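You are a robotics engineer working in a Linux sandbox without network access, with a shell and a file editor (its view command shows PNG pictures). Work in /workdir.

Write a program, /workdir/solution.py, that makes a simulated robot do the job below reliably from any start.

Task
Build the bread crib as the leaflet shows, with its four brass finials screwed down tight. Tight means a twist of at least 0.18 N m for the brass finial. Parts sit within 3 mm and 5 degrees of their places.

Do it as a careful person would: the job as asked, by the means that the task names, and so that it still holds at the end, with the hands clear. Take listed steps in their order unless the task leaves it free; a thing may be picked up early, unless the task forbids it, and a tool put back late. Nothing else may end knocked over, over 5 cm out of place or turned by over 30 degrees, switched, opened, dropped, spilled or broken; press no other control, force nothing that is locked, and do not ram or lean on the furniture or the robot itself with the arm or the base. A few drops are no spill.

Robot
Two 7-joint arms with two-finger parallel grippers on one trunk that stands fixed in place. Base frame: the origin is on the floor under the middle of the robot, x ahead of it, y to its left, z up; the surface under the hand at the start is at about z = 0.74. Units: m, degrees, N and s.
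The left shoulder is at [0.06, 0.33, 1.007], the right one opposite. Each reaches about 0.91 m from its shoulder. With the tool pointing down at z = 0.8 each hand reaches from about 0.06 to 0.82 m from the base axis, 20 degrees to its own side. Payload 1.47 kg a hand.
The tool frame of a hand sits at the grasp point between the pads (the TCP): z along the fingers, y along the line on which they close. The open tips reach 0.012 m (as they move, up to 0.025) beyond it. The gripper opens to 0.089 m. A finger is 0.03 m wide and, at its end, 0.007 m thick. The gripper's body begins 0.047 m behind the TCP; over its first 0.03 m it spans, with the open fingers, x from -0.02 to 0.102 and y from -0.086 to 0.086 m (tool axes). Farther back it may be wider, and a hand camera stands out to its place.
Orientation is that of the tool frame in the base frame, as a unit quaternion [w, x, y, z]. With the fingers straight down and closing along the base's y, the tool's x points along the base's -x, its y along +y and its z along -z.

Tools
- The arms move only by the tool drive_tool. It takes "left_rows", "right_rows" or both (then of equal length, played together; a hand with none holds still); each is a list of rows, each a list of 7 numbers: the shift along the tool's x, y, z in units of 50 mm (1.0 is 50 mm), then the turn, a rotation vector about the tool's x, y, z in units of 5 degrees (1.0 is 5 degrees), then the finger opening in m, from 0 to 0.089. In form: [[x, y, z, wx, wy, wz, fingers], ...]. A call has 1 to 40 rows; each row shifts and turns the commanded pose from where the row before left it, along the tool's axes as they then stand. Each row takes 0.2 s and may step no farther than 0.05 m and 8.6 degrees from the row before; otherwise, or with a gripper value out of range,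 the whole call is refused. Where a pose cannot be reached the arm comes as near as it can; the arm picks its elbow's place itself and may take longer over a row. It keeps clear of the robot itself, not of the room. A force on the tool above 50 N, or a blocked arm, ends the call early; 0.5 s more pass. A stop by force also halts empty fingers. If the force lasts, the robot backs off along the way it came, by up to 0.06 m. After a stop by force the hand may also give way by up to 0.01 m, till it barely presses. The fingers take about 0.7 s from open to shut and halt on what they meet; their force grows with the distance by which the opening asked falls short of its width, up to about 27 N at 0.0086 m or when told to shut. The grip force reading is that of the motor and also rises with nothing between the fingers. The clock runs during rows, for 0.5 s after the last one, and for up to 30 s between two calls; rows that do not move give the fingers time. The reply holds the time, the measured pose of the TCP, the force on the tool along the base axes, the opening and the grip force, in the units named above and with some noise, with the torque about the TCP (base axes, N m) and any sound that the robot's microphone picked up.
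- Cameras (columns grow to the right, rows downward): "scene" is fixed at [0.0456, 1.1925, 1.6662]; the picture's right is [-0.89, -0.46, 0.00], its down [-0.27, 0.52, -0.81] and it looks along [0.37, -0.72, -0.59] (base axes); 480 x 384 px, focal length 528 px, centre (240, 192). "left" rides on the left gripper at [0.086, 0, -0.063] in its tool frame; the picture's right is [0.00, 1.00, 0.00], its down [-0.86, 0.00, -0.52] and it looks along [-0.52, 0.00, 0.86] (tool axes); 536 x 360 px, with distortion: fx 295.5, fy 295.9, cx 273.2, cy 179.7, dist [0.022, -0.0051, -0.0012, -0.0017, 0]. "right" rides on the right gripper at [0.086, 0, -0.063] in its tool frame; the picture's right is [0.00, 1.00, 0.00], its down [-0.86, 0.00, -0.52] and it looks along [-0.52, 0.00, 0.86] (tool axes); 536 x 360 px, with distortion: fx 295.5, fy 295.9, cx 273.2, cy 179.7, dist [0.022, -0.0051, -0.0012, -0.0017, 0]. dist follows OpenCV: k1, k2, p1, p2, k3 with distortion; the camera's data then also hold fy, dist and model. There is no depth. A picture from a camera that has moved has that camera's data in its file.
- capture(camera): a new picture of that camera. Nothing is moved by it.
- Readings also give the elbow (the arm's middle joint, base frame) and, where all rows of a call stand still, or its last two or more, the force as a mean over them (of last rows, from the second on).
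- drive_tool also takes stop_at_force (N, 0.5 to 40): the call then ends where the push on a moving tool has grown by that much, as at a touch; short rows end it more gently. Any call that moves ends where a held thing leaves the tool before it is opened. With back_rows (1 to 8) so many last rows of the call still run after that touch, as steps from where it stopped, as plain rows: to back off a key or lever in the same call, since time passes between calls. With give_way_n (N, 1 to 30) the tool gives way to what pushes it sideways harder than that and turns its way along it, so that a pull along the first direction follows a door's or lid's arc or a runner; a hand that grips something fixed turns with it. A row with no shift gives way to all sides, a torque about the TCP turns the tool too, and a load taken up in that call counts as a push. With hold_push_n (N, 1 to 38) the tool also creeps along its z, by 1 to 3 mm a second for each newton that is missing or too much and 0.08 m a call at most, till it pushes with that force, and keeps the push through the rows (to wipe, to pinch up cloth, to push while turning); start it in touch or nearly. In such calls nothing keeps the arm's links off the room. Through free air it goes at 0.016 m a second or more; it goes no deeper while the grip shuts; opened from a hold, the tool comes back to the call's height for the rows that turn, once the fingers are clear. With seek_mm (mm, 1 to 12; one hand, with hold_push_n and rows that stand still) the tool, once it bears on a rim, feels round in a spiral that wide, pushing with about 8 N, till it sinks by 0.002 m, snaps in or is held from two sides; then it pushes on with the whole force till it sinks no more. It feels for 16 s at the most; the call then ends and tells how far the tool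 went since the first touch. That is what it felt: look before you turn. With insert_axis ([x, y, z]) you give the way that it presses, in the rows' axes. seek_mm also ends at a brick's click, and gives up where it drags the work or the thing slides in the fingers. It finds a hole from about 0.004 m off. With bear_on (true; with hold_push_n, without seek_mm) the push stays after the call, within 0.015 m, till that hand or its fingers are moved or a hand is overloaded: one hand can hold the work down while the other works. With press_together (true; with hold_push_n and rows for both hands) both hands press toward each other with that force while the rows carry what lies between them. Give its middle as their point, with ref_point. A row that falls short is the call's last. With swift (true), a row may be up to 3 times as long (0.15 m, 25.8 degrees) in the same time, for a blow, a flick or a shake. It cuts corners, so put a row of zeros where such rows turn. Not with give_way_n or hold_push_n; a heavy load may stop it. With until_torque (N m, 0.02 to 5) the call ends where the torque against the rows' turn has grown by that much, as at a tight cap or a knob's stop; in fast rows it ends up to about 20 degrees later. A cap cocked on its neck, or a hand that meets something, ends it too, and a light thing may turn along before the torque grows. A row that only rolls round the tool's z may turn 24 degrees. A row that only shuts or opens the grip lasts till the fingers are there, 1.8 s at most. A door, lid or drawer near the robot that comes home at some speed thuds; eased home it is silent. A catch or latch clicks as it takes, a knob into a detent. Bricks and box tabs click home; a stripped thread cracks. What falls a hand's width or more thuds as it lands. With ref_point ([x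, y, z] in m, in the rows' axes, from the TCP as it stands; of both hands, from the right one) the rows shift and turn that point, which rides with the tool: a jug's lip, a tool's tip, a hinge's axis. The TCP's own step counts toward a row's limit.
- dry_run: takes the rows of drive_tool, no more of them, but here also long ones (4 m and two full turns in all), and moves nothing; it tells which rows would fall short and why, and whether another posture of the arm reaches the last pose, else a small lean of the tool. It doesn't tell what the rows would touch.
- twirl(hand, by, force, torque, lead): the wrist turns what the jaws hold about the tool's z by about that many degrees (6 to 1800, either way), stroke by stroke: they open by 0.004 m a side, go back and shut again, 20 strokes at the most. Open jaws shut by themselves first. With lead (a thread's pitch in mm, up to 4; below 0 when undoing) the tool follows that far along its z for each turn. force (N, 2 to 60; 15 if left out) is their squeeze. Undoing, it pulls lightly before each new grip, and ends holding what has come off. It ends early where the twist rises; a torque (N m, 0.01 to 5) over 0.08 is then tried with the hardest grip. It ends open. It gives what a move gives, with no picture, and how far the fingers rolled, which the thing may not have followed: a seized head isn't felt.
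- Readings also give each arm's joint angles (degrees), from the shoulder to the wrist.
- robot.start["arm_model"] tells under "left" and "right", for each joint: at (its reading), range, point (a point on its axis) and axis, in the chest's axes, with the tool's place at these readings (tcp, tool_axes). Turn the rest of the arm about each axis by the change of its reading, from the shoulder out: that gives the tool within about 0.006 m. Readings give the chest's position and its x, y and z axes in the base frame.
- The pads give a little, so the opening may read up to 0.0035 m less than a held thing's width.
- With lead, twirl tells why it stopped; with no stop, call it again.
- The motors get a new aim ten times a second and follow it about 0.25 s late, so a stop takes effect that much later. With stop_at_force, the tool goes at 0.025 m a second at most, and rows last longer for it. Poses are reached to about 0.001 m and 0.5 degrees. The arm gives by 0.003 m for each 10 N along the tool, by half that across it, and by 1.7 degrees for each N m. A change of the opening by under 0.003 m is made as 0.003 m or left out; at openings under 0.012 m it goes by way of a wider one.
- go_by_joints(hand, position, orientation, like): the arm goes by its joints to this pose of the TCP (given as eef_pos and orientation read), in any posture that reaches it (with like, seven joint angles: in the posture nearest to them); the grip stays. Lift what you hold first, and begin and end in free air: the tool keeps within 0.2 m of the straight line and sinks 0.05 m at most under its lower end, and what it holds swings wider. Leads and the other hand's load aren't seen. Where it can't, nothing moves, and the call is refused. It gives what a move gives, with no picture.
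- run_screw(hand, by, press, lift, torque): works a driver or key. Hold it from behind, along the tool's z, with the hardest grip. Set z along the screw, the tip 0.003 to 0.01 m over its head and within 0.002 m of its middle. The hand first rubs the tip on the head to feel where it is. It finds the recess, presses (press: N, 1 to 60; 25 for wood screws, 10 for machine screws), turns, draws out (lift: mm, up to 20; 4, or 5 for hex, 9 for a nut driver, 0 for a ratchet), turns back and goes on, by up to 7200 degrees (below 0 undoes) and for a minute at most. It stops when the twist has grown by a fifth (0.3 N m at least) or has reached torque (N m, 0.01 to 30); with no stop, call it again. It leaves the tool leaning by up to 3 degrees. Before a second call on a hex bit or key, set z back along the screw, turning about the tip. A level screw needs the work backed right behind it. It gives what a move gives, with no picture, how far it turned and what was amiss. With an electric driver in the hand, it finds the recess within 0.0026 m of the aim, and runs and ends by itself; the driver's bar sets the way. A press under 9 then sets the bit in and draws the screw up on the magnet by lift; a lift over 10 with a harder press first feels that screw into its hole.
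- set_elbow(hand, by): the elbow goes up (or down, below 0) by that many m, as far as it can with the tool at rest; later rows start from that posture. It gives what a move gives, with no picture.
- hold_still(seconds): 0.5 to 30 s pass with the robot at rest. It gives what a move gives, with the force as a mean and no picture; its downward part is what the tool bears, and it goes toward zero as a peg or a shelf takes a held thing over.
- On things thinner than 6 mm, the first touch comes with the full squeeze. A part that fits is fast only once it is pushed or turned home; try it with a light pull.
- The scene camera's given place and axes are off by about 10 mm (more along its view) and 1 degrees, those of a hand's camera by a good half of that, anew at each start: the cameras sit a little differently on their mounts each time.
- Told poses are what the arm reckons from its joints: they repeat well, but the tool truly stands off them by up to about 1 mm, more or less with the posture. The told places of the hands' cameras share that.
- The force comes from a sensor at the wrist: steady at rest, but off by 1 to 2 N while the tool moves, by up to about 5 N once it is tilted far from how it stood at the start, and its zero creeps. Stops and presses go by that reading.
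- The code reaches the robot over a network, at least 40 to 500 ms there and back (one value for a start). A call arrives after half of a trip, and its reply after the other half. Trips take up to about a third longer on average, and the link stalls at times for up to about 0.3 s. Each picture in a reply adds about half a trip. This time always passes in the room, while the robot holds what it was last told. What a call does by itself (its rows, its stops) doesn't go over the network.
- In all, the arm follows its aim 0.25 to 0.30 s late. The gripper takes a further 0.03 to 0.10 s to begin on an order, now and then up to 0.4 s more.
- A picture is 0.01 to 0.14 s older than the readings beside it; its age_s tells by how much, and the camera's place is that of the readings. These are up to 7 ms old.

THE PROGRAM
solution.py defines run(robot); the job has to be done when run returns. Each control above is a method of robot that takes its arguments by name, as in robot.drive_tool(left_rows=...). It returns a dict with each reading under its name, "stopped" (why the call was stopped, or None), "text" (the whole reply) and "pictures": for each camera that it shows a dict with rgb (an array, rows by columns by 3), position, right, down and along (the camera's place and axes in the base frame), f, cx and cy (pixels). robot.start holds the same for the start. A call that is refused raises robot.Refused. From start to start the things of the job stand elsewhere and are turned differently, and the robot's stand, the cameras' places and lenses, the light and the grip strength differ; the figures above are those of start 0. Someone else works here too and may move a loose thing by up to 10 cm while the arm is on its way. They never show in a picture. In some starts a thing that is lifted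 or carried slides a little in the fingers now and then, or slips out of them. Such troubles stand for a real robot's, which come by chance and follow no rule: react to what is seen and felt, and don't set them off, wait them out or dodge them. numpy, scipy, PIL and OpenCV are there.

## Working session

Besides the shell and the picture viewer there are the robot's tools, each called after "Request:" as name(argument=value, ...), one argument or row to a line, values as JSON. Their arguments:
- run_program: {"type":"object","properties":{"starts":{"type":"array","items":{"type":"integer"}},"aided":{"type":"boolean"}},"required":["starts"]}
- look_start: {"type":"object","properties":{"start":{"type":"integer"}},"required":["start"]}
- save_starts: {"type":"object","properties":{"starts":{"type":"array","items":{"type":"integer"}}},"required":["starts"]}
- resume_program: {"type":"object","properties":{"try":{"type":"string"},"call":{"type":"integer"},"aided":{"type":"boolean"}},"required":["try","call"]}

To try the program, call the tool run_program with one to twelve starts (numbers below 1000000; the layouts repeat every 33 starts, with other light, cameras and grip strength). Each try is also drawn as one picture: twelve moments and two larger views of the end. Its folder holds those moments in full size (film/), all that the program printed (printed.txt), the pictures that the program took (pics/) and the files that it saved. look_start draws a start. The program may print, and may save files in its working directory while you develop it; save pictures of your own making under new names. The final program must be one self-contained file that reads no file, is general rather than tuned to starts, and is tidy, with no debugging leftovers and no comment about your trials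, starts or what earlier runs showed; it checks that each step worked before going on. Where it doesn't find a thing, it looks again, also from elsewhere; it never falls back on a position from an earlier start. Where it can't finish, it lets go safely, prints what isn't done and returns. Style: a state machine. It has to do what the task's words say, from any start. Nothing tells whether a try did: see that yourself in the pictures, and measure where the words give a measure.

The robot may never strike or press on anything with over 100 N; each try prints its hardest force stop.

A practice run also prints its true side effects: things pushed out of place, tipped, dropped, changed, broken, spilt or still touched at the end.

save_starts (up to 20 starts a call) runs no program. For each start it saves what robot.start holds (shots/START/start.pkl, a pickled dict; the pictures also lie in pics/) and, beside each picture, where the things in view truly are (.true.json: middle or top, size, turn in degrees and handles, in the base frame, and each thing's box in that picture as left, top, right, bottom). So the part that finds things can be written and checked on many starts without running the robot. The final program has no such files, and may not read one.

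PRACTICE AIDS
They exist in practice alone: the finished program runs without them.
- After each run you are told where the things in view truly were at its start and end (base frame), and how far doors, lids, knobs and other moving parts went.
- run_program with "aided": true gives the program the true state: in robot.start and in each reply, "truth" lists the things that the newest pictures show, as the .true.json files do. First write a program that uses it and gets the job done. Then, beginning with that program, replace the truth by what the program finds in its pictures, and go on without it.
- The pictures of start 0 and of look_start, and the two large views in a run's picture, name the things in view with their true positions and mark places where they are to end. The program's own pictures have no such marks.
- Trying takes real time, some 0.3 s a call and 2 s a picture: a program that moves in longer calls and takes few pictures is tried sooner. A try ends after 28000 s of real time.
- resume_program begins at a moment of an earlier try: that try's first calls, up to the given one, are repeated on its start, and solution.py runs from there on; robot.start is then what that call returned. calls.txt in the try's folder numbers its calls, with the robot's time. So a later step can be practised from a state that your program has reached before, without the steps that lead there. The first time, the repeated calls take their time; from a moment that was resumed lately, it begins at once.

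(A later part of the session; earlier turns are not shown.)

```bash
cd /workdir; cat > lay.py <<'E'
import json,pickle,glob
for i in range(33):
    try: s=pickle.load(open(f'shots/{i}/start.pkl','rb'))
    except: continue
    seen={}
    for c in ['scene','left','right']:
        for t in json.load(open(f'shots/{i}/pics/000_{c}.true.json'))['things']:
            seen[(t['name'],tuple(t['centre']))]=t
    out={}
    for (n,c),t in seen.items(): out.setdefault(n,[]).append(t)
    b=out['crib base'][0]
    sp=out.get('ash spindle',[])
    print(i,'base',b['centre'],b['yaw'],b['size'],'sh',s['arm_model']['left']['point'][0],s['chest position'],'L',s['left_eef_pos'],'R',s['right_eef_pos'])
    print('    sp',len(sp),sp[0]['centre'],sp[-1]['centre'],sp[0]['yaw'],{n:[(t['centre'][0],t['centre'][1],t['yaw']) if 'rail' in n else tuple(t['centre'][:2]) for t in v] for n,v in out.items() if n not in('crib base','ash spindle')})
E
python3 lay.py
```

```text
0 base [0.442, 0.164, 0.807] -179.0 [0.25, 0.146, 0.135] sh [0.06, 0.33, 0.0] [0.0, -0.0001, 1.0071] L [0.3925, 0.2454, 1.0813] R [0.4421, -0.137, 1.0428]
    sp 8 [0.564, 0.499, 0.804] [0.616, 0.361, 0.804] -90.0 {'turned post': [(0.587, -0.206), (0.632, -0.002), (0.549, -0.358), (0.622, 0.143)], 'long rail': [(0.753, 0.54, 109.0), (0.709, 0.187, -85.0)], 'short rail': [(0.783, 0.153, 86.0)]}
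1 base [0.487, 0.008, 0.807] 100.0 [0.25, 0.146, 0.135] sh [0.06, 0.33, 0.0] [-0.0001, 0.0001, 1.007] L [0.4793, 0.6312, 1.0208] R [0.3951, -0.241, 1.0934]
    sp 8 [0.614, 0.349, 0.804] [0.666, 0.211, 0.804] -90.0 {'turned post': [(0.752, -0.165), (0.643, -0.264), (0.443, -0.205), (0.699, -0.349)], 'long rail': [(0.724, 0.163, 90.0), (0.848, 0.307, 89.0)], 'short rail': [(0.633, -0.476, 129.0)]}
2 base [0.51, 0.149, 0.807] -94.0 [0.25, 0.146, 0.135] sh [0.06, 0.33, 0.0] [0.0002, 0.0002, 1.007] L [0.408, 0.219, 1.0955] R [0.4755, -0.1197, 1.0546]
    sp 8 [0.564, 0.449, 0.804] [0.616, 0.311, 0.804] -90.0 {'turned post': [(0.601, -0.113), (0.729, 0.05), (0.451, -0.067), (0.587, -0.2)], 'long rail': [(0.701, 0.295, -85.0), (0.771, 0.278, -90.0)], 'short rail': [(0.659, 0.02, -87.0)]}
3 base [0.517, 0.076, 0.807] 15.0 [0.25, 0.146, 0.135] sh [0.06, 0.33, 0.0] [0.0, -0.0, 1.007] L [0.4359, 0.1545, 1.0196] R [0.4223, -0.1908, 1.0527]
    sp 8 [0.564, 0.399, 0.804] [0.616, 0.261, 0.804] -90.0 {'turned post': [(0.435, -0.202), (0.557, -0.175), (0.482, -0.075), (0.578, -0.397)], 'long rail': [(0.715, 0.147, 95.0), (0.784, 0.241, -90.0)], 'short rail': [(0.67, -0.279, -95.0)]}
4 base [0.488, 0.045, 0.807] 13.0 [0.25, 0.146, 0.135] sh [0.06, 0.33, 0.0] [0.0001, 0.0001, 1.007] L [0.4132, 0.2078, 1.0583] R [0.3732, -0.1181, 1.0852]
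    sp 8 [0.564, 0.349, 0.804] [0.616, 0.211, 0.804] -90.0 {'turned post': [(0.542, -0.322), (0.642, -0.395), (0.583, -0.146), (0.548, -0.096)], 'long rail': [(0.447, 0.297, 61.0), (0.691, 0.293, 90.0)], 'short rail': [(0.689, -0.066, -83.0)]}
5 base [0.467, 0.088, 0.807] 69.0 [0.25, 0.146, 0.135] sh [0.06, 0.33, 0.0] [-0.0001, -0.0001, 1.007] L [0.4368, 0.153, 1.0009] R [0.4123, -0.2099, 1.0592]
    sp 8 [0.564, 0.449, 0.804] [0.616, 0.311, 0.804] -90.0 {'turned post': [(0.732, -0.202), (0.527, -0.21), (0.521, -0.118), (0.652, -0.212)], 'long rail': [(0.708, 0.22, -92.0), (0.764, 0.298, -89.0)], 'short rail': [(0.736, 0.01, -25.0)]}
6 base [0.595, 0.0, 0.807] -90.0 [0.25, 0.146, 0.135] sh [0.06, 0.33, 0.0] [-0.0, -0.0001, 1.007] L [0.4412, 0.1399, 1.0308] R [0.5326, -0.2355, 1.0006]
    sp 8 [0.564, 0.349, 0.804] [0.616, 0.211, 0.804] -90.0 {'turned post': [(0.69, -0.332), (0.774, -0.343), (0.409, -0.238), (0.509, -0.475)], 'long rail': [(0.6, 0.157, 1.0), (0.797, 0.296, 161.0)], 'short rail': [(0.708, -0.092, -91.0)]}
7 base [0.582, 0.128, 0.807] -91.0 [0.25, 0.146, 0.135] sh [0.06, 0.33, 0.0] [-0.0, -0.0, 1.0072] L [0.4321, 0.2475, 1.0464] R [0.4623, -0.1696, 1.0084]
    sp 8 [0.564, 0.449, 0.804] [0.616, 0.311, 0.804] -90.0 {'turned post': [(0.517, -0.076), (0.626, -0.265), (0.44, -0.001), (0.522, -0.219)], 'long rail': [(0.7, 0.299, -91.0), (0.77, 0.209, 98.0)], 'short rail': [(0.692, -0.14, -100.0)]}
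8 base [0.501, 0.222, 0.808] -163.0 [0.25, 0.146, 0.135] sh [0.06, 0.33, 0.0] [-0.0001, 0.0002, 1.0071] L [0.3048, 0.6469, 1.0533] R [0.4416, -0.1401, 1.046]
    sp 8 [0.564, 0.499, 0.804] [0.616, 0.361, 0.804] -90.0 {'turned post': [(0.757, -0.058), (0.492, -0.145), (0.605, -0.241), (0.605, -0.341)], 'long rail': [(0.692, 0.315, -88.0), (0.773, 0.335, -102.0)], 'short rail': [(0.504, -0.028, 105.0)]}
9 base [0.546, 0.068, 0.807] -18.0 [0.25, 0.146, 0.135] sh [0.06, 0.33, 0.0] [0.0002, -0.0001, 1.0068] L [0.4426, 0.1359, 1.036] R [0.4029, -0.2276, 1.0401]
    sp 8 [0.614, 0.349, 0.804] [0.666, 0.211, 0.804] -90.0 {'turned post': [(0.603, -0.372), (0.565, -0.274), (0.621, -0.264), (0.896, -0.321)], 'long rail': [(0.749, 0.133, -91.0), (0.827, 0.11, -100.0)], 'short rail': [(0.774, -0.205, 90.0)]}
10 base [0.532, 0.13, 0.807] -178.0 [0.25, 0.146, 0.135] sh [0.06, 0.33, 0.0] [0.0002, -0.0, 1.007] L [0.3168, 0.6373, 1.0666] R [0.3729, -0.1194, 1.0933]
    sp 8 [0.614, 0.499, 0.804] [0.666, 0.361, 0.804] -90.0 {'turned post': [(0.518, -0.005), (0.54, -0.267), (0.755, 0.068), (0.743, -0.265)], 'long rail': [(0.773, 0.435, -91.0), (0.62, 0.256, -172.0)], 'short rail': [(0.63, -0.083, -136.0)]}
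11 base [0.691, 0.011, 0.807] -90.0 [0.25, 0.146, 0.135] sh [0.06, 0.33, 0.0] [0.0001, 0.0, 1.007] L [0.4535, 0.6644, 1.0343] R [0.3643, -0.143, 1.0831]
    sp 8 [0.664, 0.349, 0.804] [0.716, 0.211, 0.804] -90.0 {'turned post': [(0.842, -0.414), (0.807, -0.073), (0.716, -0.436), (0.567, -0.09)], 'long rail': [(0.808, 0.099, -90.0), (0.65, 0.429, 164.0)], 'short rail': [(0.823, -0.211, -55.0)]}
12 base [0.482, -0.002, 0.807] -19.0 [0.25, 0.146, 0.135] sh [0.06, 0.33, 0.0] [-0.0001, 0.0001, 1.0072] L [0.4531, 0.0938, 1.0335] R [0.4333, -0.312, 1.0323]
    sp 8 [0.564, 0.299, 0.804] [0.616, 0.161, 0.804] -90.0 {'turned post': [(0.672, -0.397), (0.727, -0.209), (0.484, -0.209), (0.485, -0.275)], 'long rail': [(0.69, 0.152, 80.0), (0.758, 0.071, -92.0)], 'short rail': [(0.614, -0.27, 43.0)]}
13 base [0.588, 0.028, 0.807] -94.0 [0.25, 0.146, 0.135] sh [0.06, 0.33, 0.0] [0.0001, -0.0, 1.0069] L [0.4477, 0.6707, 1.0029] R [0.4808, -0.2606, 0.9922]
    sp 8 [0.564, 0.349, 0.804] [0.616, 0.211, 0.804] -90.0 {'turned post': [(0.781, -0.428), (0.627, -0.209), (0.449, -0.42), (0.714, -0.301)], 'long rail': [(0.713, 0.122, -87.0), (0.772, 0.258, -95.0)], 'short rail': [(0.715, -0.112, -91.0)]}
14 base [0.554, 0.205, 0.807] 161.0 [0.25, 0.146, 0.135] sh [0.06, 0.33, 0.0] [-0.0003, -0.0001, 1.007] L [0.2812, 0.664, 0.9856] R [0.4601, -0.0483, 0.9947]
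    sp 8 [0.614, 0.499, 0.804] [0.666, 0.361, 0.804] -90.0 {'turned post': [(0.454, -0.128), (0.517, -0.122), (0.657, -0.026), (0.586, -0.16)], 'long rail': [(0.757, 0.309, -88.0), (0.815, 0.292, -89.0)], 'short rail': [(0.753, 0.085, -91.0)]}
15 base [0.437, 0.163, 0.807] 12.0 [0.25, 0.146, 0.135] sh [0.06, 0.33, 0.0] [0.0, -0.0, 1.007] L [0.387, 0.2538, 1.0945] R [0.4362, -0.1544, 1.0612]
    sp 8 [0.564, 0.449, 0.804] [0.616, 0.311, 0.804] -90.0 {'turned post': [(0.535, -0.203), (0.553, -0.359), (0.391, -0.191), (0.728, -0.258)], 'long rail': [(0.696, 0.173, -85.0), (0.767, 0.233, 94.0)], 'short rail': [(0.636, -0.061, -171.0)]}
16 base [0.595, 0.0, 0.807] -90.0 [0.25, 0.146, 0.135] sh [0.06, 0.33, 0.0] [0.0002, 0.0001, 1.0069] L [0.4411, 0.1399, 0.9847] R [0.588, -0.2972, 0.9875]
    sp 8 [0.564, 0.349, 0.804] [0.616, 0.211, 0.804] -90.0 {'turned post': [(0.561, -0.311), (0.602, -0.479), (0.643, -0.362), (0.414, -0.264)], 'long rail': [(0.704, 0.125, -91.0), (0.772, 0.136, -88.0)], 'short rail': [(0.555, -0.204, 16.0)]}
17 base [0.497, 0.051, 0.807] 101.0 [0.25, 0.146, 0.135] sh [0.06, 0.33, 0.0] [-0.0, -0.0001, 1.0071] L [0.4449, 0.6729, 0.9987] R [0.4034, -0.2265, 1.0475]
    sp 8 [0.614, 0.349, 0.804] [0.666, 0.211, 0.804] -90.0 {'turned post': [(0.551, -0.245), (0.868, -0.268), (0.497, -0.298), (0.789, -0.282)], 'long rail': [(0.764, 0.189, -91.0), (0.828, 0.141, -86.0)], 'short rail': [(0.642, -0.19, -78.0)]}
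18 base [0.64, 0.014, 0.807] -90.0 [0.25, 0.146, 0.135] sh [0.06, 0.33, 0.0] [0.0001, -0.0002, 1.007] L [0.454, 0.0897, 1.0484] R [0.3861, -0.2558, 1.0569]
    sp 8 [0.614, 0.349, 0.804] [0.666, 0.211, 0.804] -90.0 {'turned post': [(0.69, -0.428), (0.896, -0.311), (0.679, -0.314), (0.512, -0.458)], 'long rail': [(0.76, 0.094, 91.0), (0.815, 0.155, -88.0)], 'short rail': [(0.756, -0.206, -120.0)]}
19 base [0.44, 0.001, 0.807] 14.0 [0.25, 0.146, 0.135] sh [0.06, 0.33, 0.0] [0.0001, -0.0, 1.0069] L [0.475, 0.6361, 1.0241] R [0.3881, -0.2523, 1.095]
    sp 8 [0.564, 0.299, 0.804] [0.616, 0.161, 0.804] -90.0 {'turned post': [(0.469, -0.426), (0.601, -0.278), (0.606, -0.336), (0.622, -0.198)], 'long rail': [(0.716, 0.179, -84.0), (0.773, 0.135, -92.0)], 'short rail': [(0.661, 0.059, 90.0)]}
20 base [0.537, 0.011, 0.807] 173.0 [0.25, 0.146, 0.135] sh [0.06, 0.33, 0.0] [0.0, -0.0001, 1.0071] L [0.5765, 0.2672, 1.0066] R [0.5025, -0.2834, 1.0068]
    sp 8 [0.564, 0.349, 0.804] [0.616, 0.211, 0.804] -90.0 {'turned post': [(0.703, 0.006), (0.525, -0.356), (0.567, -0.253), (0.548, -0.188)], 'long rail': [(0.701, 0.323, 90.0), (0.764, 0.084, -82.0)], 'short rail': [(0.744, -0.377, 78.0)]}
21 base [0.653, 0.082, 0.807] -91.0 [0.25, 0.146, 0.135] sh [0.06, 0.33, 0.0] [-0.0001, -0.0, 1.0072] L [0.4432, 0.6757, 1.0336] R [0.5934, -0.2882, 1.0102]
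    sp 8 [0.614, 0.399, 0.804] [0.666, 0.261, 0.804] -90.0 {'turned post': [(0.523, -0.19), (0.504, 0.009), (0.527, -0.106), (0.645, -0.091)], 'long rail': [(0.765, 0.191, -87.0), (0.819, 0.195, -87.0)], 'short rail': [(0.82, -0.027, 88.0)]}
22 base [0.507, 0.082, 0.807] -4.0 [0.25, 0.146, 0.135] sh [0.06, 0.33, 0.0] [0.0001, -0.0, 1.0072] L [0.4496, 0.2039, 0.9874] R [0.4067, -0.2211, 1.0481]
    sp 8 [0.564, 0.349, 0.804] [0.616, 0.211, 0.804] -90.0 {'turned post': [(0.466, -0.039), (0.509, -0.306), (0.73, -0.211), (0.549, -0.363)], 'long rail': [(0.722, 0.146, -90.0), (0.677, 0.146, -89.0)], 'short rail': [(0.638, -0.132, -15.0)]}
23 base [0.482, 0.149, 0.807] 152.0 [0.25, 0.146, 0.135] sh [0.06, 0.33, 0.0] [-0.0, 0.0, 1.007] L [0.4134, 0.2074, 1.0947] R [0.4996, -0.1081, 0.9968]
    sp 8 [0.564, 0.449, 0.804] [0.616, 0.311, 0.804] -90.0 {'turned post': [(0.444, -0.131), (0.774, 0.002), (0.557, -0.381), (0.589, -0.056)], 'long rail': [(0.696, 0.356, 75.0), (0.782, 0.231, -89.0)], 'short rail': [(0.719, 0.058, -86.0)]}
24 base [0.587, -0.056, 0.807] 1.0 [0.25, 0.146, 0.135] sh [0.06, 0.33, 0.0] [0.0001, -0.0001, 1.0069] L [0.4451, 0.2304, 1.0782] R [0.4328, -0.1638, 1.0402]
    sp 8 [0.614, 0.399, 0.804] [0.666, 0.261, 0.804] -90.0 {'turned post': [(0.464, -0.359), (0.835, -0.308), (0.649, -0.439), (0.644, -0.303)], 'long rail': [(0.765, 0.187, -85.0), (0.841, 0.234, -89.0)], 'short rail': [(0.665, -0.203, 171.0)]}
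25 base [0.647, 0.007, 0.807] -85.0 [0.25, 0.146, 0.135] sh [0.06, 0.33, 0.0] [-0.0001, -0.0001, 1.007] L [0.4534, 0.6646, 1.0551] R [0.4297, -0.1736, 1.0643]
    sp 8 [0.614, 0.349, 0.804] [0.666, 0.211, 0.804] -90.0 {'turned post': [(0.507, -0.09), (0.782, -0.505), (0.602, -0.397), (0.691, -0.159)], 'long rail': [(0.76, 0.145, -91.0), (0.81, 0.276, 91.0)], 'short rail': [(0.735, -0.318, 107.0)]}
26 base [0.595, 0.0, 0.807] -90.0 [0.25, 0.146, 0.135] sh [0.06, 0.33, 0.0] [-0.0002, 0.0001, 1.007] L [0.4465, 0.1226, 1.0508] R [0.466, -0.2449, 0.9943]
    sp 8 [0.564, 0.349, 0.804] [0.616, 0.211, 0.804] -90.0 {'turned post': [(0.458, 0.092), (0.589, -0.29), (0.843, -0.191), (0.437, -0.104)], 'long rail': [(0.71, 0.16, -95.0), (0.775, 0.17, -91.0)], 'short rail': [(0.516, -0.211, 175.0)]}
27 base [0.482, 0.051, 0.807] -34.0 [0.25, 0.146, 0.135] sh [0.06, 0.33, 0.0] [-0.0001, -0.0001, 1.007] L [0.4857, 0.2222, 0.9973] R [0.5765, -0.2559, 0.9985]
    sp 8 [0.564, 0.399, 0.804] [0.616, 0.261, 0.804] -90.0 {'turned post': [(0.377, -0.371), (0.605, -0.304), (0.394, -0.223), (0.685, -0.157)], 'long rail': [(0.527, 0.498, 179.0), (0.715, 0.284, 85.0)], 'short rail': [(0.687, 0.035, -111.0)]}
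28 base [0.562, 0.04, 0.807] 161.0 [0.25, 0.146, 0.135] sh [0.06, 0.33, 0.0] [-0.0001, -0.0, 1.0069] L [0.4847, 0.6226, 1.004] R [0.4071, -0.2199, 1.0933]
    sp 8 [0.614, 0.349, 0.804] [0.666, 0.211, 0.804] -90.0 {'turned post': [(0.814, -0.028), (0.614, -0.304), (0.479, -0.106), (0.545, -0.497)], 'long rail': [(0.756, 0.222, 88.0), (0.818, 0.159, -92.0)], 'short rail': [(0.795, -0.14, -114.0)]}
29 base [0.425, 0.115, 0.807] 176.0 [0.25, 0.146, 0.135] sh [0.06, 0.33, 0.0] [-0.0, 0.0, 1.0069] L [0.3328, 0.6228, 1.0074] R [0.4414, -0.1394, 1.0477]
    sp 7 [0.564, 0.403, 0.804] [0.616, 0.311, 0.804] -90.0 {'turned post': [(0.64, -0.031), (0.453, -0.207), (0.642, 0.074), (0.613, -0.402)], 'long rail': [(0.686, 0.288, -85.0), (0.749, 0.189, -87.0)], 'short rail': [(0.619, -0.188, -100.0), (0.71, -0.156, 62.0)]}
30 base [0.46, 0.166, 0.807] 173.0 [0.25, 0.146, 0.135] sh [0.06, 0.33, 0.0] [0.0001, -0.0, 1.007] L [0.3667, 0.2825, 1.0942] R [0.4435, -0.1328, 1.0451]
    sp 8 [0.564, 0.449, 0.804] [0.616, 0.311, 0.804] -90.0 {'turned post': [(0.532, 0.043), (0.626, -0.184), (0.538, -0.126), (0.756, -0.029)], 'long rail': [(0.704, 0.302, -85.0), (0.772, 0.233, -86.0)], 'short rail': [(0.423, -0.078, 114.0)]}
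31 base [0.593, 0.069, 0.807] -91.0 [0.25, 0.146, 0.135] sh [0.06, 0.33, 0.0] [-0.0, 0.0002, 1.0071] L [0.4464, 0.2479, 1.0841] R [0.4256, -0.1811, 1.0827]
    sp 8 [0.564, 0.399, 0.804] [0.616, 0.261, 0.804] -90.0 {'turned post': [(0.456, 0.024), (0.605, -0.453), (0.505, -0.131), (0.647, -0.31)], 'long rail': [(0.726, 0.155, -91.0), (0.798, 0.338, -88.0)], 'short rail': [(0.612, -0.108, 170.0)]}
32 base [0.544, 0.067, 0.807] -89.0 [0.25, 0.146, 0.135] sh [0.06, 0.33, 0.0] [0.0001, 0.0001, 1.0071] L [0.4866, 0.2208, 1.0026] R [0.4174, -0.1995, 1.0235]
    sp 8 [0.564, 0.399, 0.804] [0.616, 0.261, 0.804] -90.0 {'turned post': [(0.799, -0.228), (0.515, -0.285), (0.862, -0.197), (0.735, -0.408)], 'long rail': [(0.729, 0.229, 115.0), (0.664, 0.498, -166.0)], 'short rail': [(0.695, -0.123, -92.0)]}
```

```bash
cd /workdir; cat > t.py <<'E'
import json,numpy as np
c=json.load(open('shots/0/pics/000_scene.json'))
def ray(u,v): return np.array(c['along'])+np.array(c['right'])*(u-c['cx'])/c['f']+np.array(c['down'])*(v-c['cy'])/c['f']
def hit(u,v,z):
    d=ray(u,v);p=np.array(c['position']);return p+d*(z-p[2])/d[2]
for uv in [(123.5,218.5),(200.5,145.5),(70,200),(418,137),(313,383),(0,321),(200,90)]: print(uv,hit(*uv,0.74))
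for z in (0.9,0.95,0.97,1.0): print(z,hit(61,124,z),hit(155,63,z))
E
python3 t.py
cat > solution.py <<'E'
import numpy as np, time, os, sys
from scipy.spatial.transform import Rotation as Rot

def pose(r,h):
    q=r[h+'_orientation']
    return np.array(r[h+'_eef_pos']),Rot.from_quat([q[1],q[2],q[3],q[0]]).as_matrix()
def rows_to(p0,R0,p1,R1,g,step=0.04,ang=7):
    rv=Rot.from_matrix(R0.T@R1).as_rotvec()
    n=max(1,int(np.ceil(np.linalg.norm(p1-p0)/step)),int(np.ceil(np.degrees(np.linalg.norm(rv))/ang)))
    rows=[];R=R0
    for i in range(n):
        rows.append(list(R.T@(p1-p0)/n/0.05)+list(np.degrees(rv/n)/5)+[g])
        R=R@Rot.from_rotvec(rv/n).as_matrix()
    return [[float(x) for x in r] for r in rows]
D=np.diag([-1.,1,-1])
def down(yaw=0,tilt=0):
    return Rot.from_euler('z',yaw,degrees=True).as_matrix()@Rot.from_euler('y',-tilt,degrees=True).as_matrix()@D
def run(robot):
    print(os.getcwd(),os.listdir('.'),[a for a in dir(robot) if not a.startswith('_')])
    st={'r':robot.start}
    def go(h,p,R,g=0.089,cap=True):
        p0,R0=pose(st['r'],h)
        t=time.time()
        r=robot.drive_tool(**{h+'_rows':rows_to(p0,R0,np.array(p),R,g)})
        st['r']=r
        print('go',h,p,time.time()-t,list(r['pictures']),r['text'])
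        if cap:
            t=time.time();c=robot.capture(camera=h);print('cap',time.time()-t,c['text'],list(c))
    go('left',[0.6,0.30,1.05],down(0,30))
    go('left',[0.78,0.32,0.98],down(0,35))
    go('left',[0.78,0.20,0.98],down(0,35))
    go('left',[0.78,0.08,0.98],down(0,35))
    go('left',[0.5,0.2,1.0],down(0,0))
    go('left',[0.46,0.164,0.93],down(0,0))
    go('left',[0.46,0.164,0.93],down(0,0),0.03)
    go('left',[0.46,0.164,0.93],down(0,0),0.0)
    robot.capture(camera='scene')
E
```

```text
(123.5, 218.5) [0.86446647 0.31434083 0.74      ]
(200.5, 145.5) [ 0.876042   -0.12743723  0.74      ]
(70, 200) [1.05770302 0.31614007 0.74      ]
(418, 137) [ 0.22775504 -0.52596988  0.74      ]
(313, 383) [0.20438531 0.56489839 0.74      ]
(0, 321) [0.88445485 0.73693477 0.74      ]
(200, 90) [ 1.10392283 -0.50744896  0.74      ]
0.9 [1.17178954 0.1844063  0.9       ] [ 1.19213043 -0.34002247  0.9       ]
0.95 [1.09829766 0.25019158 0.95      ] [ 1.11731116 -0.24001448  0.95      ]
0.97 [1.06890091 0.2765057  0.97      ] [ 1.08738346 -0.20001128  0.97      ]
1.0 [1.02480578 0.31597687 1.        ] [ 1.0424919  -0.14000648  1.        ]
```

Request:
run_program(
  starts=[0],
)

```text
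start 0: the program ran to its end; ended at 19 s after 17 calls; force stops 0; side effects: none; picture: runs/003_start0/film.png
truly, at the start (base frame, m): crib base middle [0.442, 0.164, 0.807], turned -179.0 degrees; ash spindle middle [0.564, 0.499, 0.804], turned -90.0 degrees; ash spindle middle [0.564, 0.453, 0.804], turned -90.0 degrees; ash spindle middle [0.564, 0.407, 0.804], turned -90.0 degrees; ash spindle middle [0.564, 0.361, 0.804], turned -90.0 degrees; ash spindle middle [0.616, 0.499, 0.804], turned -90.0 degrees; ash spindle middle [0.616, 0.453, 0.804], turned -90.0 degrees; ash spindle middle [0.616, 0.407, 0.804], turned -90.0 degrees; ash spindle middle [0.616, 0.361, 0.804], turned -90.0 degrees; turned post middle [0.587, -0.206, 0.782], turned -158.0 degrees; turned post middle [0.632, -0.002, 0.782], turned 61.0 degrees; turned post middle [0.549, -0.358, 0.782], turned -52.0 degrees; turned post middle [0.622, 0.143, 0.782], turned 107.0 degrees; long rail middle [0.753, 0.54, 0.748], turned 109.0 degrees; short rail middle [0.783, 0.153, 0.748], turned 86.0 degrees; long rail middle [0.709, 0.187, 0.748], turned -85.0 degrees
truly, at the end (base frame, m): crib base middle [0.442, 0.164, 0.807], turned -179.0 degrees; ash spindle middle [0.564, 0.499, 0.804], turned -90.0 degrees; ash spindle middle [0.564, 0.453, 0.804], turned -90.0 degrees; ash spindle middle [0.564, 0.407, 0.804], turned -90.0 degrees; ash spindle middle [0.564, 0.361, 0.804], turned -90.0 degrees; ash spindle middle [0.616, 0.499, 0.804], turned -90.0 degrees; ash spindle middle [0.616, 0.453, 0.804], turned -90.0 degrees; ash spindle middle [0.616, 0.407, 0.804], turned -90.0 degrees; ash spindle middle [0.616, 0.361, 0.804], turned -90.0 degrees;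 turned post middle [0.587, -0.206, 0.782], turned -158.0 degrees; turned post middle [0.632, -0.002, 0.782], turned 61.0 degrees; turned post middle [0.549, -0.358, 0.782], turned -52.0 degrees; turned post middle [0.622, 0.143, 0.782], turned 107.0 degrees; long rail middle [0.753, 0.54, 0.748], turned 109.0 degrees; short rail middle [0.783, 0.153, 0.748], turned 86.0 degrees; long rail middle [0.709, 0.187, 0.748], turned -85.0 degrees

left_force: [-0.1, 0.0, 0.3]
left_torque: [0.0, -0.02, -0.01]
left_grip_width: 0.0887
left_grasp_force: 0.1
left_joint angles: [6.0, -4.7, 16.2, 128.3, 1.7, 56.4, -158.8]
left_elbow: [0.085, 0.3131, 1.3029]
right_eef_pos: [0.4421, -0.1369, 1.0428]
right_orientation: [0.0, 0.0, 1.0, 0.0]
right_force: [0.3, -0.2, -0.4]
right_torque: [0.04, 0.05, 0.0]
right_grip_width: 0.0887
right_grasp_force: 0.0
right_joint angles: [55.3, -11.2, -25.9, 115.1, -5.0, 75.0, -148.9]
right_elbow: [0.0732, -0.3521, 1.3039]
left joints allow a turn about the tool's z of: [10.0, -330.0]
chest position: [0.0, -0.0001, 1.0071]
chest axes: [[1.0, 0.0, 0.0], [0.0, 1.0, 0.0], [0.0, 0.0, 1.0]]
cap 0.697551965713501 taken ['stopped', 'text', 'taken', 'pictures']
go left [0.46, 0.164, 0.93] 0.4874725341796875 [] t: 16.5
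left_eef_pos: [0.4597, 0.164, 0.9299]
left_orientation: [0.001, 0.0, 1.0, 0.0]
left_force: [-0.2, 0.3, 0.1]
left_torque: [-0.04, -0.02, 0.0]
left_grip_width: 0.0299
left_grasp_force: 0.1
left_joint angles: [6.0, -4.8, 16.3, 128.5, 1.6, 56.1, -158.7]
left_elbow: [0.0841, 0.3129, 1.3029]
right_eef_pos: [0.4422, -0.137, 1.0428]
right_orientation: [0.0, 0.0, 1.0, 0.001]
right_force: [0.5, -0.3, -0.4]
right_torque: [0.06, 0.08, 0.0]
right_grip_width: 0.0887
right_grasp_force: 0.0
right_joint angles: [55.3, -11.2, -25.9, 115.1, -5.0, 75.0, -148.9]
right_elbow: [0.0732, -0.3521, 1.3039]
left joints allow a turn about the tool's z of: [10.0, -330.0]
chest position: [0.0, -0.0001, 1.0071]
chest axes: [[1.0, 0.0, 0.0], [0.0, 1.0, 0.0], [0.0, 0.0, 1.0]]
cap 0.5001959800720215 taken ['stopped', 'text', 'taken', 'pictures']
go left [0.46, 0.164, 0.93] 0.957388162612915 [] t: 18.3
left_eef_pos: [0.4598, 0.1642, 0.9299]
left_orientation: [0.001, 0.0, 1.0, 0.0]
left_force: [-0.1, 0.0, 0.1]
left_torque: [0.0, -0.01, 0.0]
left_grip_width: 0.0
left_grasp_force: 22.3
left_joint angles: [6.0, -4.8, 16.3, 128.5, 1.6, 56.1, -158.7]
left_elbow: [0.0841, 0.3129, 1.3029]
right_eef_pos: [0.4421, -0.137, 1.0428]
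right_orientation: [0.0, 0.0, 1.0, 0.001]
right_force: [0.3, -0.4, -0.5]
right_torque: [0.06, 0.05, 0.0]
right_grip_width: 0.0887
right_grasp_force: 0.0
right_joint angles: [55.3, -11.2, -25.9, 115.1, -5.0, 75.0, -148.9]
right_elbow: [0.0732, -0.3521, 1.3039]
left joints allow a turn about the tool's z of: [10.0, -330.0]
chest position: [0.0, -0.0001, 1.0071]
chest axes: [[1.0, 0.0, 0.0], [0.0, 1.0, 0.0], [0.0, 0.0, 1.0]]
cap 0.5519137382507324 taken ['stopped', 'text', 'taken', 'pictures']
```

```bash
cd /workdir; ls runs/003_start0 runs/003_start0/*/; cat runs/003_start0/calls.txt | cut -c1-200; head -30 runs/003_start0/printed.txt; grep -E "^go|left_eef|^cap" runs/003_start0/printed.txt
```

```text
runs/003_start0:
calls.txt
film
film.png
pics
printed.txt
solution.py

runs/003_start0/film/:
00_0s.png
01_0s.png
02_5s.png
03_5s.png
04_10s.png
05_10s.png
06_15s.png
07_15s.png
08_19s.png
09_19s.png
10_19s.png
11_19s.png

runs/003_start0/pics/:
000_left.json
000_left.png
000_right.json
000_right.png
000_scene.json
000_scene.png
002_left.json
002_left.png
004_left.json
004_left.png
007_left.json
007_left.png
009_left.json
009_left.png
012_left.json
012_left.png
015_left.json
015_left.png
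017_left.json
017_left.png
019_left.json
019_left.png
020_scene.json
020_scene.png
1 1.9 s drive_tool
2 2.1 s capture
3 4.8 s drive_tool
4 5.0 s capture
5 7.3 s drive_tool
6 7.5 s capture
7 9.9 s drive_tool
8 10.2 s capture
9 13.6 s drive_tool
10 13.8 s capture
11 15.3 s drive_tool
12 15.5 s capture
13 16.5 s drive_tool
14 16.7 s capture
15 18.3 s drive_tool
16 18.5 s capture
17 18.8 s capture
/workdir/runs/003_start0 ['.link', 'solution.py', 'printed.txt', 'pics'] ['Refused', 'start']
go left [0.6, 0.3, 1.05] 1.1005923748016357 [] t: 1.9
left_eef_pos: [0.5996, 0.3004, 1.0501]
left_orientation: [0.257, 0.001, 0.966, -0.001]
left_force: [-1.0, -0.3, -0.8]
left_torque: [0.03, -0.2, 0.01]
left_grip_width: 0.0887
left_grasp_force: 0.1
left_joint angles: [32.3, -9.4, -27.6, 123.7, -10.8, 35.2, -169.0]
left_elbow: [0.071, 0.352, 1.304]
right_eef_pos: [0.4419, -0.137, 1.0429]
right_orientation: [0.0, 0.0, 1.0, 0.001]
right_force: [0.3, -0.1, -0.1]
right_torque: [0.01, 0.05, 0.0]
right_grip_width: 0.0887
right_grasp_force: 0.1
right_joint angles: [55.3, -11.2, -26.0, 115.1, -5.0, 75.0, -148.9]
right_elbow: [0.0732, -0.3521, 1.3039]
left joints allow a turn about the tool's z of: [10.0, -350.0]
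chest position: [-0.0001, -0.0001, 1.0071]
chest axes: [[1.0, 0.0, 0.0001], [0.0, 1.0, 0.0], [-0.0001, 0.0, 1.0]]
cap 0.9443097114562988 taken ['stopped', 'text', 'taken', 'pictures']
go left [0.78, 0.32, 0.98] 1.7476119995117188 [] t: 4.8
left_eef_pos: [0.7804, 0.3199, 0.9811]
left_orientation: [0.304, -0.002, 0.953, 0.001]
left_force: [-1.0, -0.3, -0.1]
left_torque: [0.04, -0.13, 0.0]
left_grip_width: 0.0887
left_grasp_force: 0.1
left_joint angles: [-6.6, 27.5, 8.7, 92.9, -9.8, 24.7, -172.3]
go left [0.6, 0.3, 1.05] 1.1005923748016357 [] t: 1.9
left_eef_pos: [0.5996, 0.3004, 1.0501]
cap 0.9443097114562988 taken ['stopped', 'text', 'taken', 'pictures']
go left [0.78, 0.32, 0.98] 1.7476119995117188 [] t: 4.8
left_eef_pos: [0.7804, 0.3199, 0.9811]
cap 0.6030459403991699 taken ['stopped', 'text', 'taken', 'pictures']
go left [0.78, 0.2, 0.98] 1.220020055770874 [] t: 7.3
left_eef_pos: [0.78, 0.2022, 0.9803]
cap 0.5661568641662598 taken ['stopped', 'text', 'taken', 'pictures']
go left [0.78, 0.08, 0.98] 1.1853935718536377 [] t: 9.9
left_eef_pos: [0.7801, 0.0797, 0.9789]
cap 0.6970243453979492 taken ['stopped', 'text', 'taken', 'pictures']
go left [0.5, 0.2, 1.0] 1.678487777709961 [] t: 13.6
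left_eef_pos: [0.5006, 0.1984, 1.0014]
cap 0.5693414211273193 taken ['stopped', 'text', 'taken', 'pictures']
go left [0.46, 0.164, 0.93] 0.7090232372283936 [] t: 15.3
left_eef_pos: [0.4596, 0.164, 0.9299]
cap 0.697551965713501 taken ['stopped', 'text', 'taken', 'pictures']
go left [0.46, 0.164, 0.93] 0.4874725341796875 [] t: 16.5
left_eef_pos: [0.4597, 0.164, 0.9299]
cap 0.5001959800720215 taken ['stopped', 'text', 'taken', 'pictures']
go left [0.46, 0.164, 0.93] 0.957388162612915 [] t: 18.3
left_eef_pos: [0.4598, 0.1642, 0.9299]
cap 0.5519137382507324 taken ['stopped', 'text', 'taken', 'pictures']
```

```bash
cd /workdir; cat > mont.py <<'E'
import cv2,sys,numpy as np
def mont(files,out,cols=2,s=1.5,rot=False):
    ims=[]
    for f in files:
        im=cv2.imread(f) if isinstance(f,str) else f
        if rot: im=im[::-1,::-1]
        im=cv2.resize(im,None,fx=s,fy=s,interpolation=cv2.INTER_CUBIC)
        if isinstance(f,str): cv2.putText(im,f.split('/')[-1],(4,14),0,0.5,(0,255,255),1)
        ims.append(im)
    h=max(i.shape[0] for i in ims);w=max(i.shape[1] for i in ims)
    ims=[cv2.copyMakeBorder(i,0,h-i.shape[0],0,w-i.shape[1],cv2.BORDER_CONSTANT) for i in ims]
    while len(ims)%cols: ims.append(np.zeros_like(ims[0]))
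    cv2.imwrite(out,np.vstack([np.hstack(ims[i:i+cols]) for i in range(0,len(ims),cols)]))
if __name__=='__main__':
    mont(sys.argv[5:],'view/'+sys.argv[1]+'.png',int(sys.argv[2]),float(sys.argv[3]),sys.argv[4]=='1')
E
P=runs/003_start0/pics; python3 mont.py a 2 1.8 1 $P/004_left.png $P/007_left.png $P/009_left.png $P/002_left.png; python3 mont.py b 2 1.5 0 $P/012_left.png $P/015_left.png $P/017_left.png $P/019_left.png
```

```text
(no output)
```

View /workdir/view/a.png

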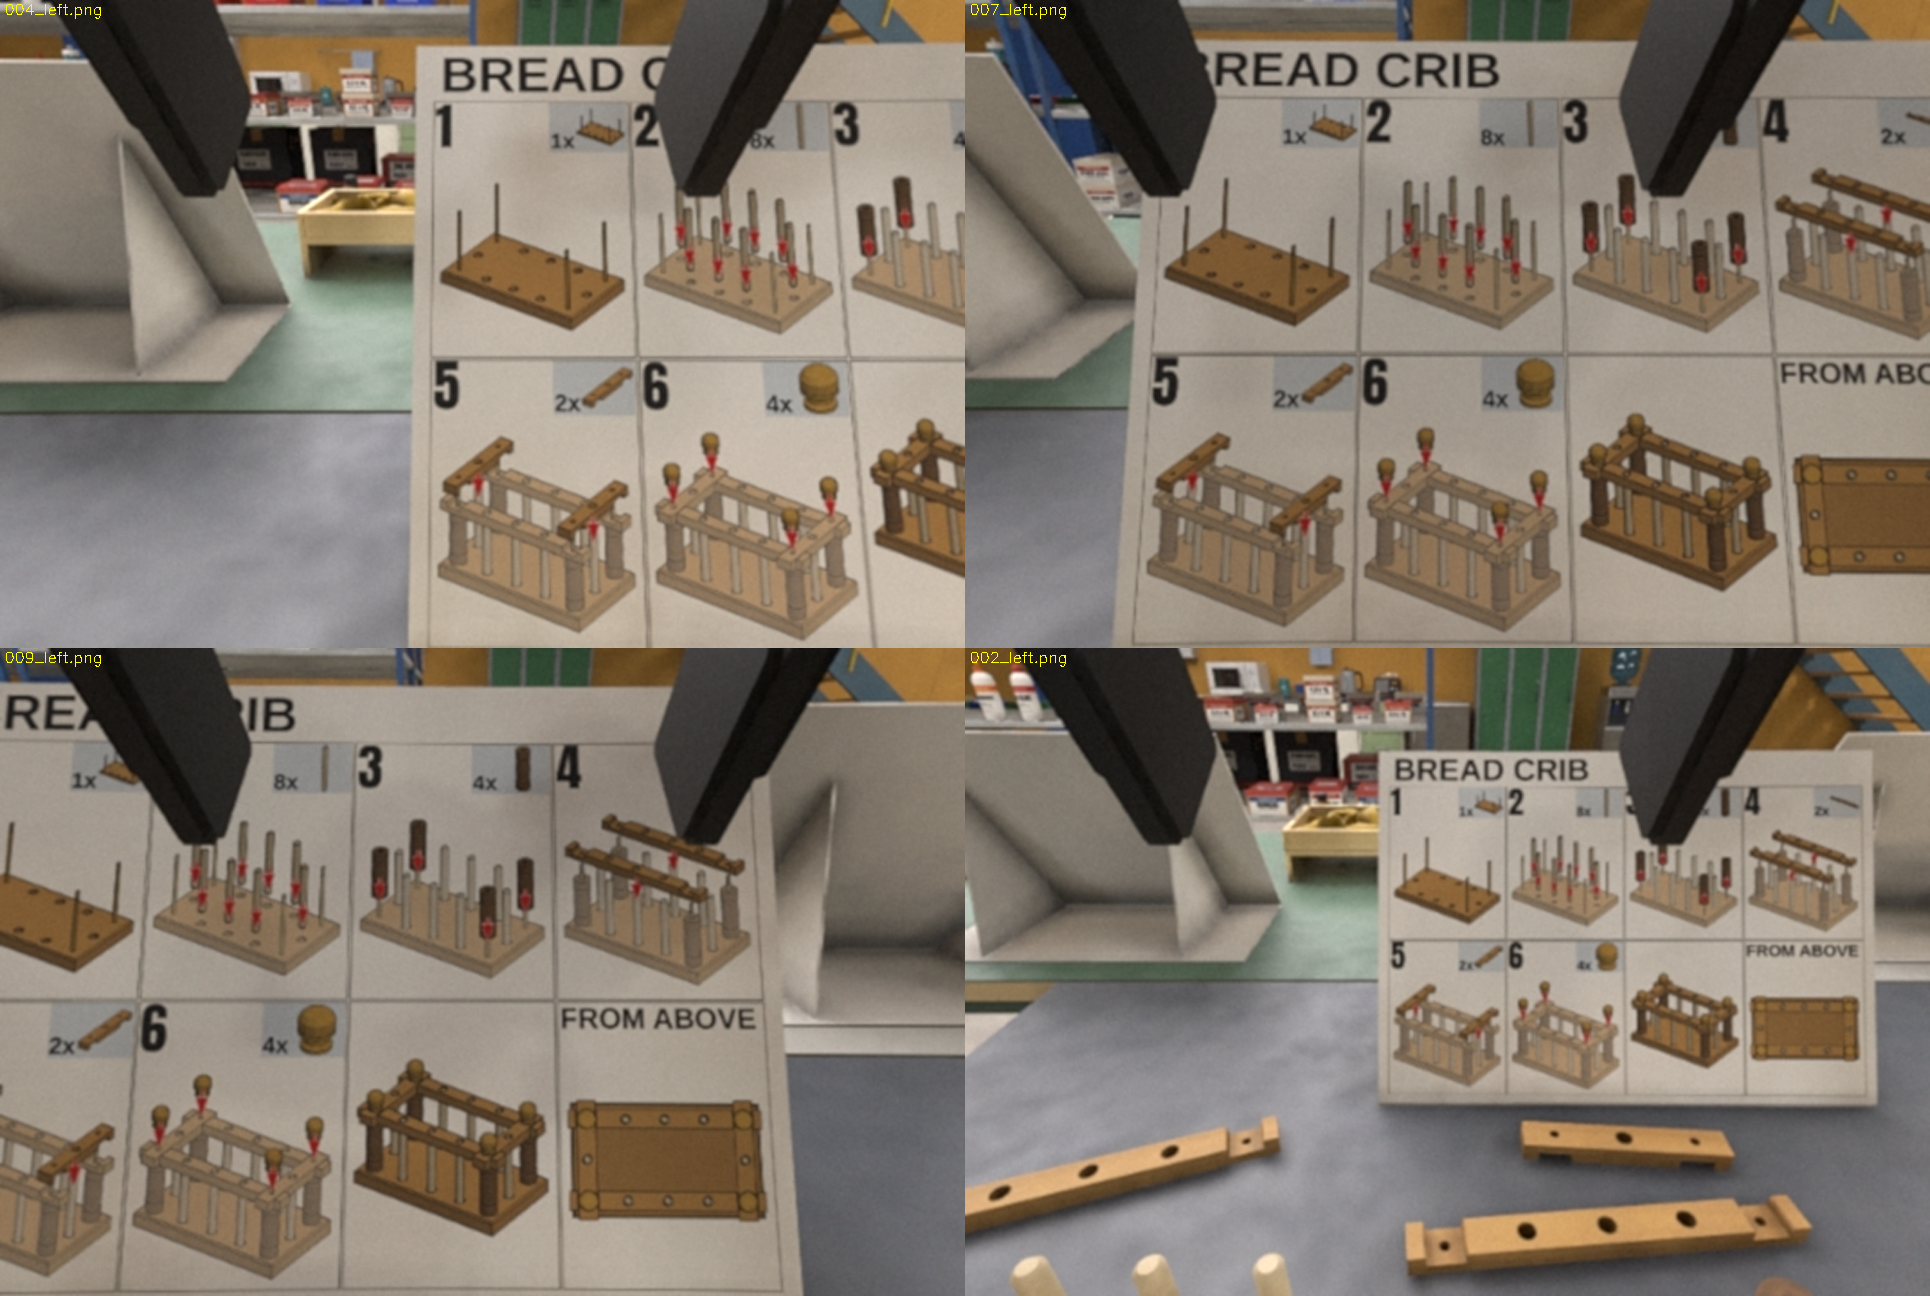

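View /workdir/view/b.png

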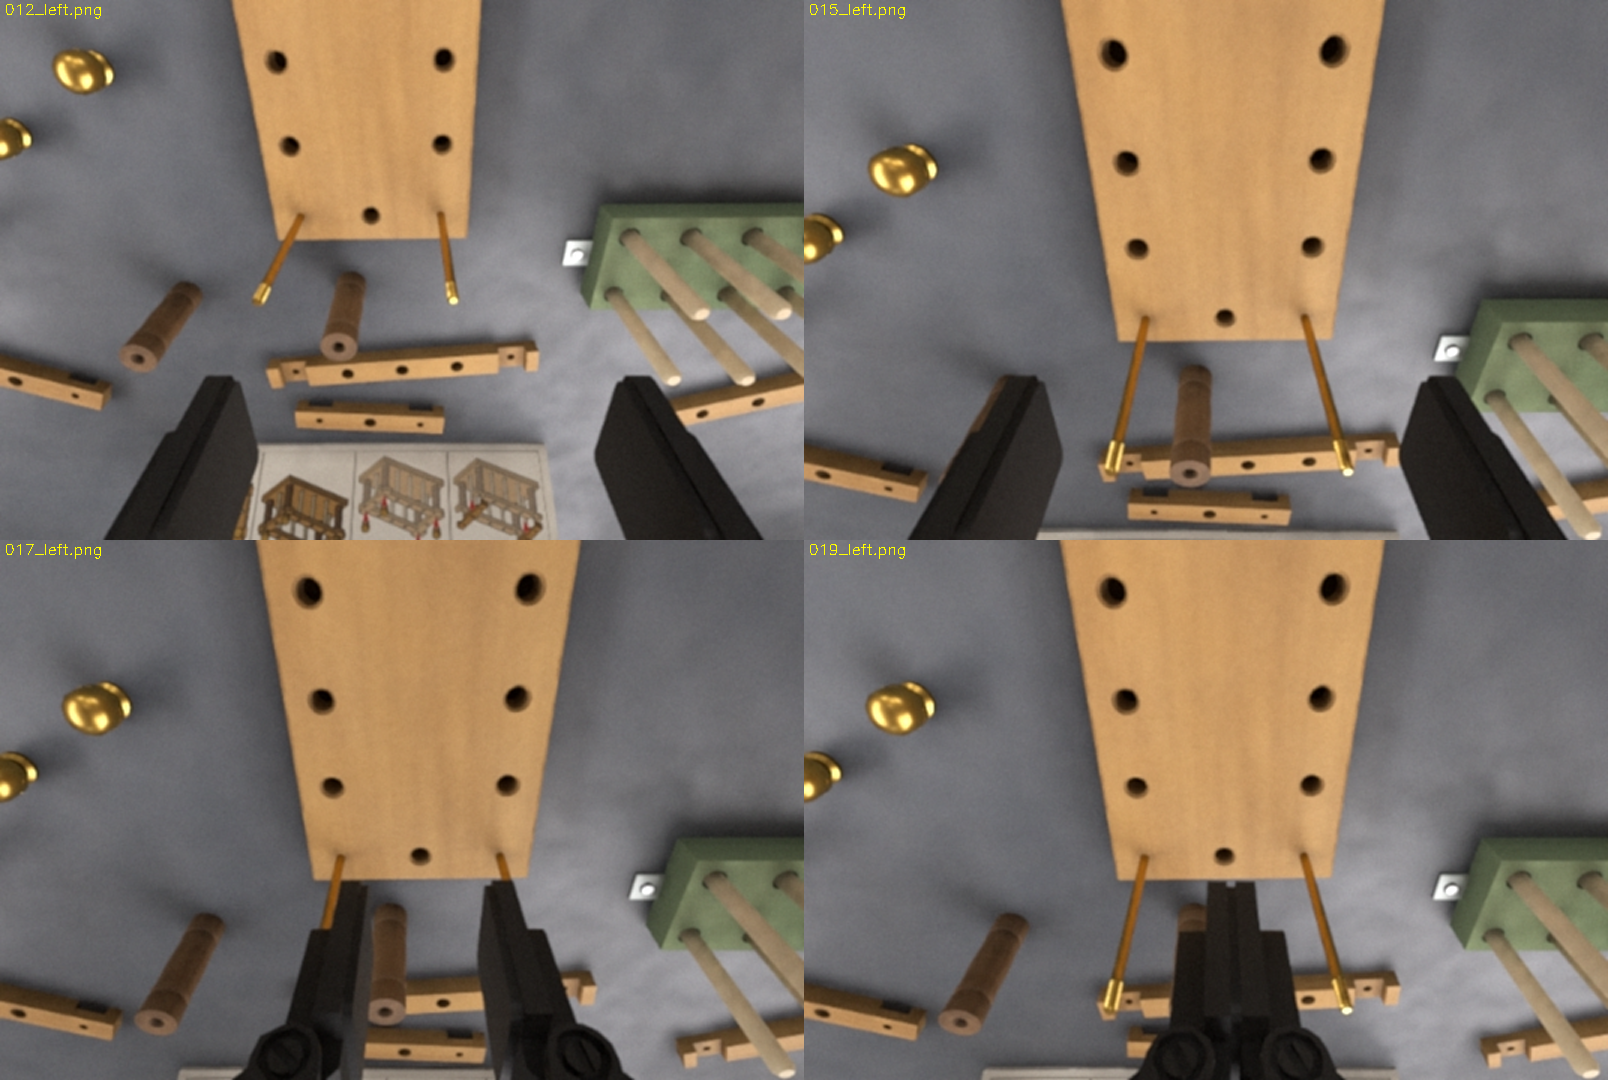

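```bash
cd /workdir; cat > xlib.py <<'E'
import numpy as np, time, os, sys, pickle
from scipy.spatial.transform import Rotation as Rot
np.set_printoptions(precision=4,suppress=True,linewidth=200)
def pose(r,h):
    q=r[h+'_orientation']
    return np.array(r[h+'_eef_pos']),Rot.from_quat([q[1],q[2],q[3],q[0]]).as_matrix()
D=np.diag([-1.,1,-1])
def Rz(a): return Rot.from_euler('z',a,degrees=True).as_matrix()
def Ry(a): return Rot.from_euler('y',a,degrees=True).as_matrix()
def Rx(a): return Rot.from_euler('x',a,degrees=True).as_matrix()
def down(yaw=0,tilt=0,roll=0): return Rz(yaw)@Ry(-tilt)@Rx(roll)@D
class X:
    def __init__(s,robot):
        s.robot=robot;s.r=robot.start;s.shots=[];s.g={'left':0.089,'right':0.089}
        s.yaw={'left':0,'right':0};s.tilt={'left':0,'right':0}
    def rows(s,h,poses,g):
        p0,R0=pose(s.r,h);rows=[]
        for p,R in poses:
            rows.append([float(x) for x in list(R0.T@(p-p0)/0.05)+list(np.degrees(Rot.from_matrix(R0.T@R).as_rotvec())/5)+[g]])
            p0,R0=p,R
        return rows
    def go(s,h,p,yaw=None,tilt=None,g=None,still=2,step=0.03,**kw):
        p=np.array(p,float)
        if g is None: g=s.g[h]
        s.g[h]=g
        if yaw is None: yaw=s.yaw[h]
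        if tilt is None: tilt=s.tilt[h]
        p0,R0=pose(s.r,h);y0,t0=s.yaw[h],s.tilt[h]
        n=int(max(1,np.ceil(np.linalg.norm(p-p0)/step),np.ceil((abs(yaw-y0)+abs(tilt-t0))/7)))
        poses=[(p0+(p-p0)*k/n,down(y0+(yaw-y0)*k/n,t0+(tilt-t0)*k/n)) for k in range(1,n+1)]
        poses+=[poses[-1]]*still
        while poses:
            s.r=s.robot.drive_tool(**{h+'_rows':s.rows(h,poses[:38],g)},**kw);poses=poses[38:]
        s.yaw[h],s.tilt[h]=yaw,tilt;s.aim=(p,down(yaw,tilt))
        s.rep(h,'go')
    def rep(s,h,tag):
        p,R=pose(s.r,h)
        print(tag,h,'t',s.r['t'],'p',p,'err mm',((p-s.aim[0])*1000).round(1),'deg',np.degrees(Rot.from_matrix(R@s.aim[1].T).as_rotvec()).round(2),'F',s.r[h+'_force'],'T',s.r[h+'_torque'],'w',s.r[h+'_grip_width'],s.r[h+'_grasp_force'],'q',s.r[h+'_joint angles'],s.r['stopped'])
    def hold(s,h,t=0.5):
        s.r=s.robot.hold_still(seconds=t);s.rep(h,'hold')
    def cap(s,h,tag=''):
        c=s.robot.capture(camera=h)['pictures'][h]
        s.shots.append(dict(cam=h,tag=tag,pic=c,r={k:v for k,v in s.r.items() if k!='pictures'}))
        pickle.dump(s.shots,open('shots.pkl','wb'))
    def look(s,h,target,dist,yaw,tilt,tag='',g=None):
        R=down(yaw,tilt);a=R@np.array([-0.517,0,0.856])
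        s.go(h,np.array(target)-a*dist-R@np.array([0.086,0,-0.063]),yaw,tilt,g,still=3);s.cap(h,tag)
E
cat > e.py <<'E'
def run(robot):
    x=X(robot);h='left'
    x.go('right',[0.3,-0.45,1.05],0)
    x.go(h,[0.44,0.164,1.0],still=0);x.hold(h);x.hold(h,2)
    x.go(h,[0.44,0.164,1.0],still=2);x.hold(h)
    for k in range(1,5): x.go(h,[0.44+0.0003*k,0.164-0.0002*k,1.0],still=1)
    for k in range(3):
        x.r=robot.drive_tool(left_rows=[[0.006,0,0,0,0,0,0.089]]);x.rep(h,'rel')
    for k in range(3):
        x.r=robot.drive_tool(left_rows=[[0,0,0,0,0,0,0.089]]);x.rep(h,'zero')
    B=[0.442,0.164,0.76]
    for yaw in (20,60,100,140,180,220,260,300):
        x.look(h,B,0.30,yaw,-10,'base')
    for yaw in (270,180,90):
        x.look(h,B,0.27,yaw,-31,'basetop')
        x.look(h,B,0.33,yaw,10,'baseobl')
    x.look(h,[0.442,0.2,0.76],0.25,90,-31,'basetop')
    x.go(h,[0.6,0.3,1.0],90,0)
    x.look(h,[0.59,0.43,0.82],0.22,90,0,'rack')
    x.look(h,[0.59,0.43,0.82],0.20,90,-31,'rack')
    x.look(h,[0.59,0.43,0.82],0.22,180,0,'rack')
    x.go(h,[0.6,0.5,1.0],30,0)
    x.look(h,[0.753,0.54,0.75],0.24,30,0,'rail')
    x.look(h,[0.753,0.54,0.75],0.17,19,10,'rail')
    x.go(h,[0.6,0.5,1.0],30,0)
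    x.look(h,[0.74,0.17,0.75],0.26,5,0,'rails')
    x.go(h,[0.3,0.45,1.05],0,0)
    h='right'
    x.go(h,[0.45,-0.25,1.0],0,0)
    for yaw in (0,-60,-120,-180):
        x.look(h,[0.587,-0.206,0.80],0.18,yaw,0,'post')
    x.look(h,[0.587,-0.206,0.80],0.15,-180,-31,'post')
    x.go(h,[0.45,-0.15,1.0],-90,0)
    for yaw in (-90,-30):
        x.look(h,[0.42,-0.08,0.755],0.22,yaw,0,'fin')
    x.look(h,[0.69,-0.16,0.75],0.25,-30,0,'short')
    robot.capture(camera='scene')
E
cat xlib.py e.py > solution.py
```

```text
(no output)
```

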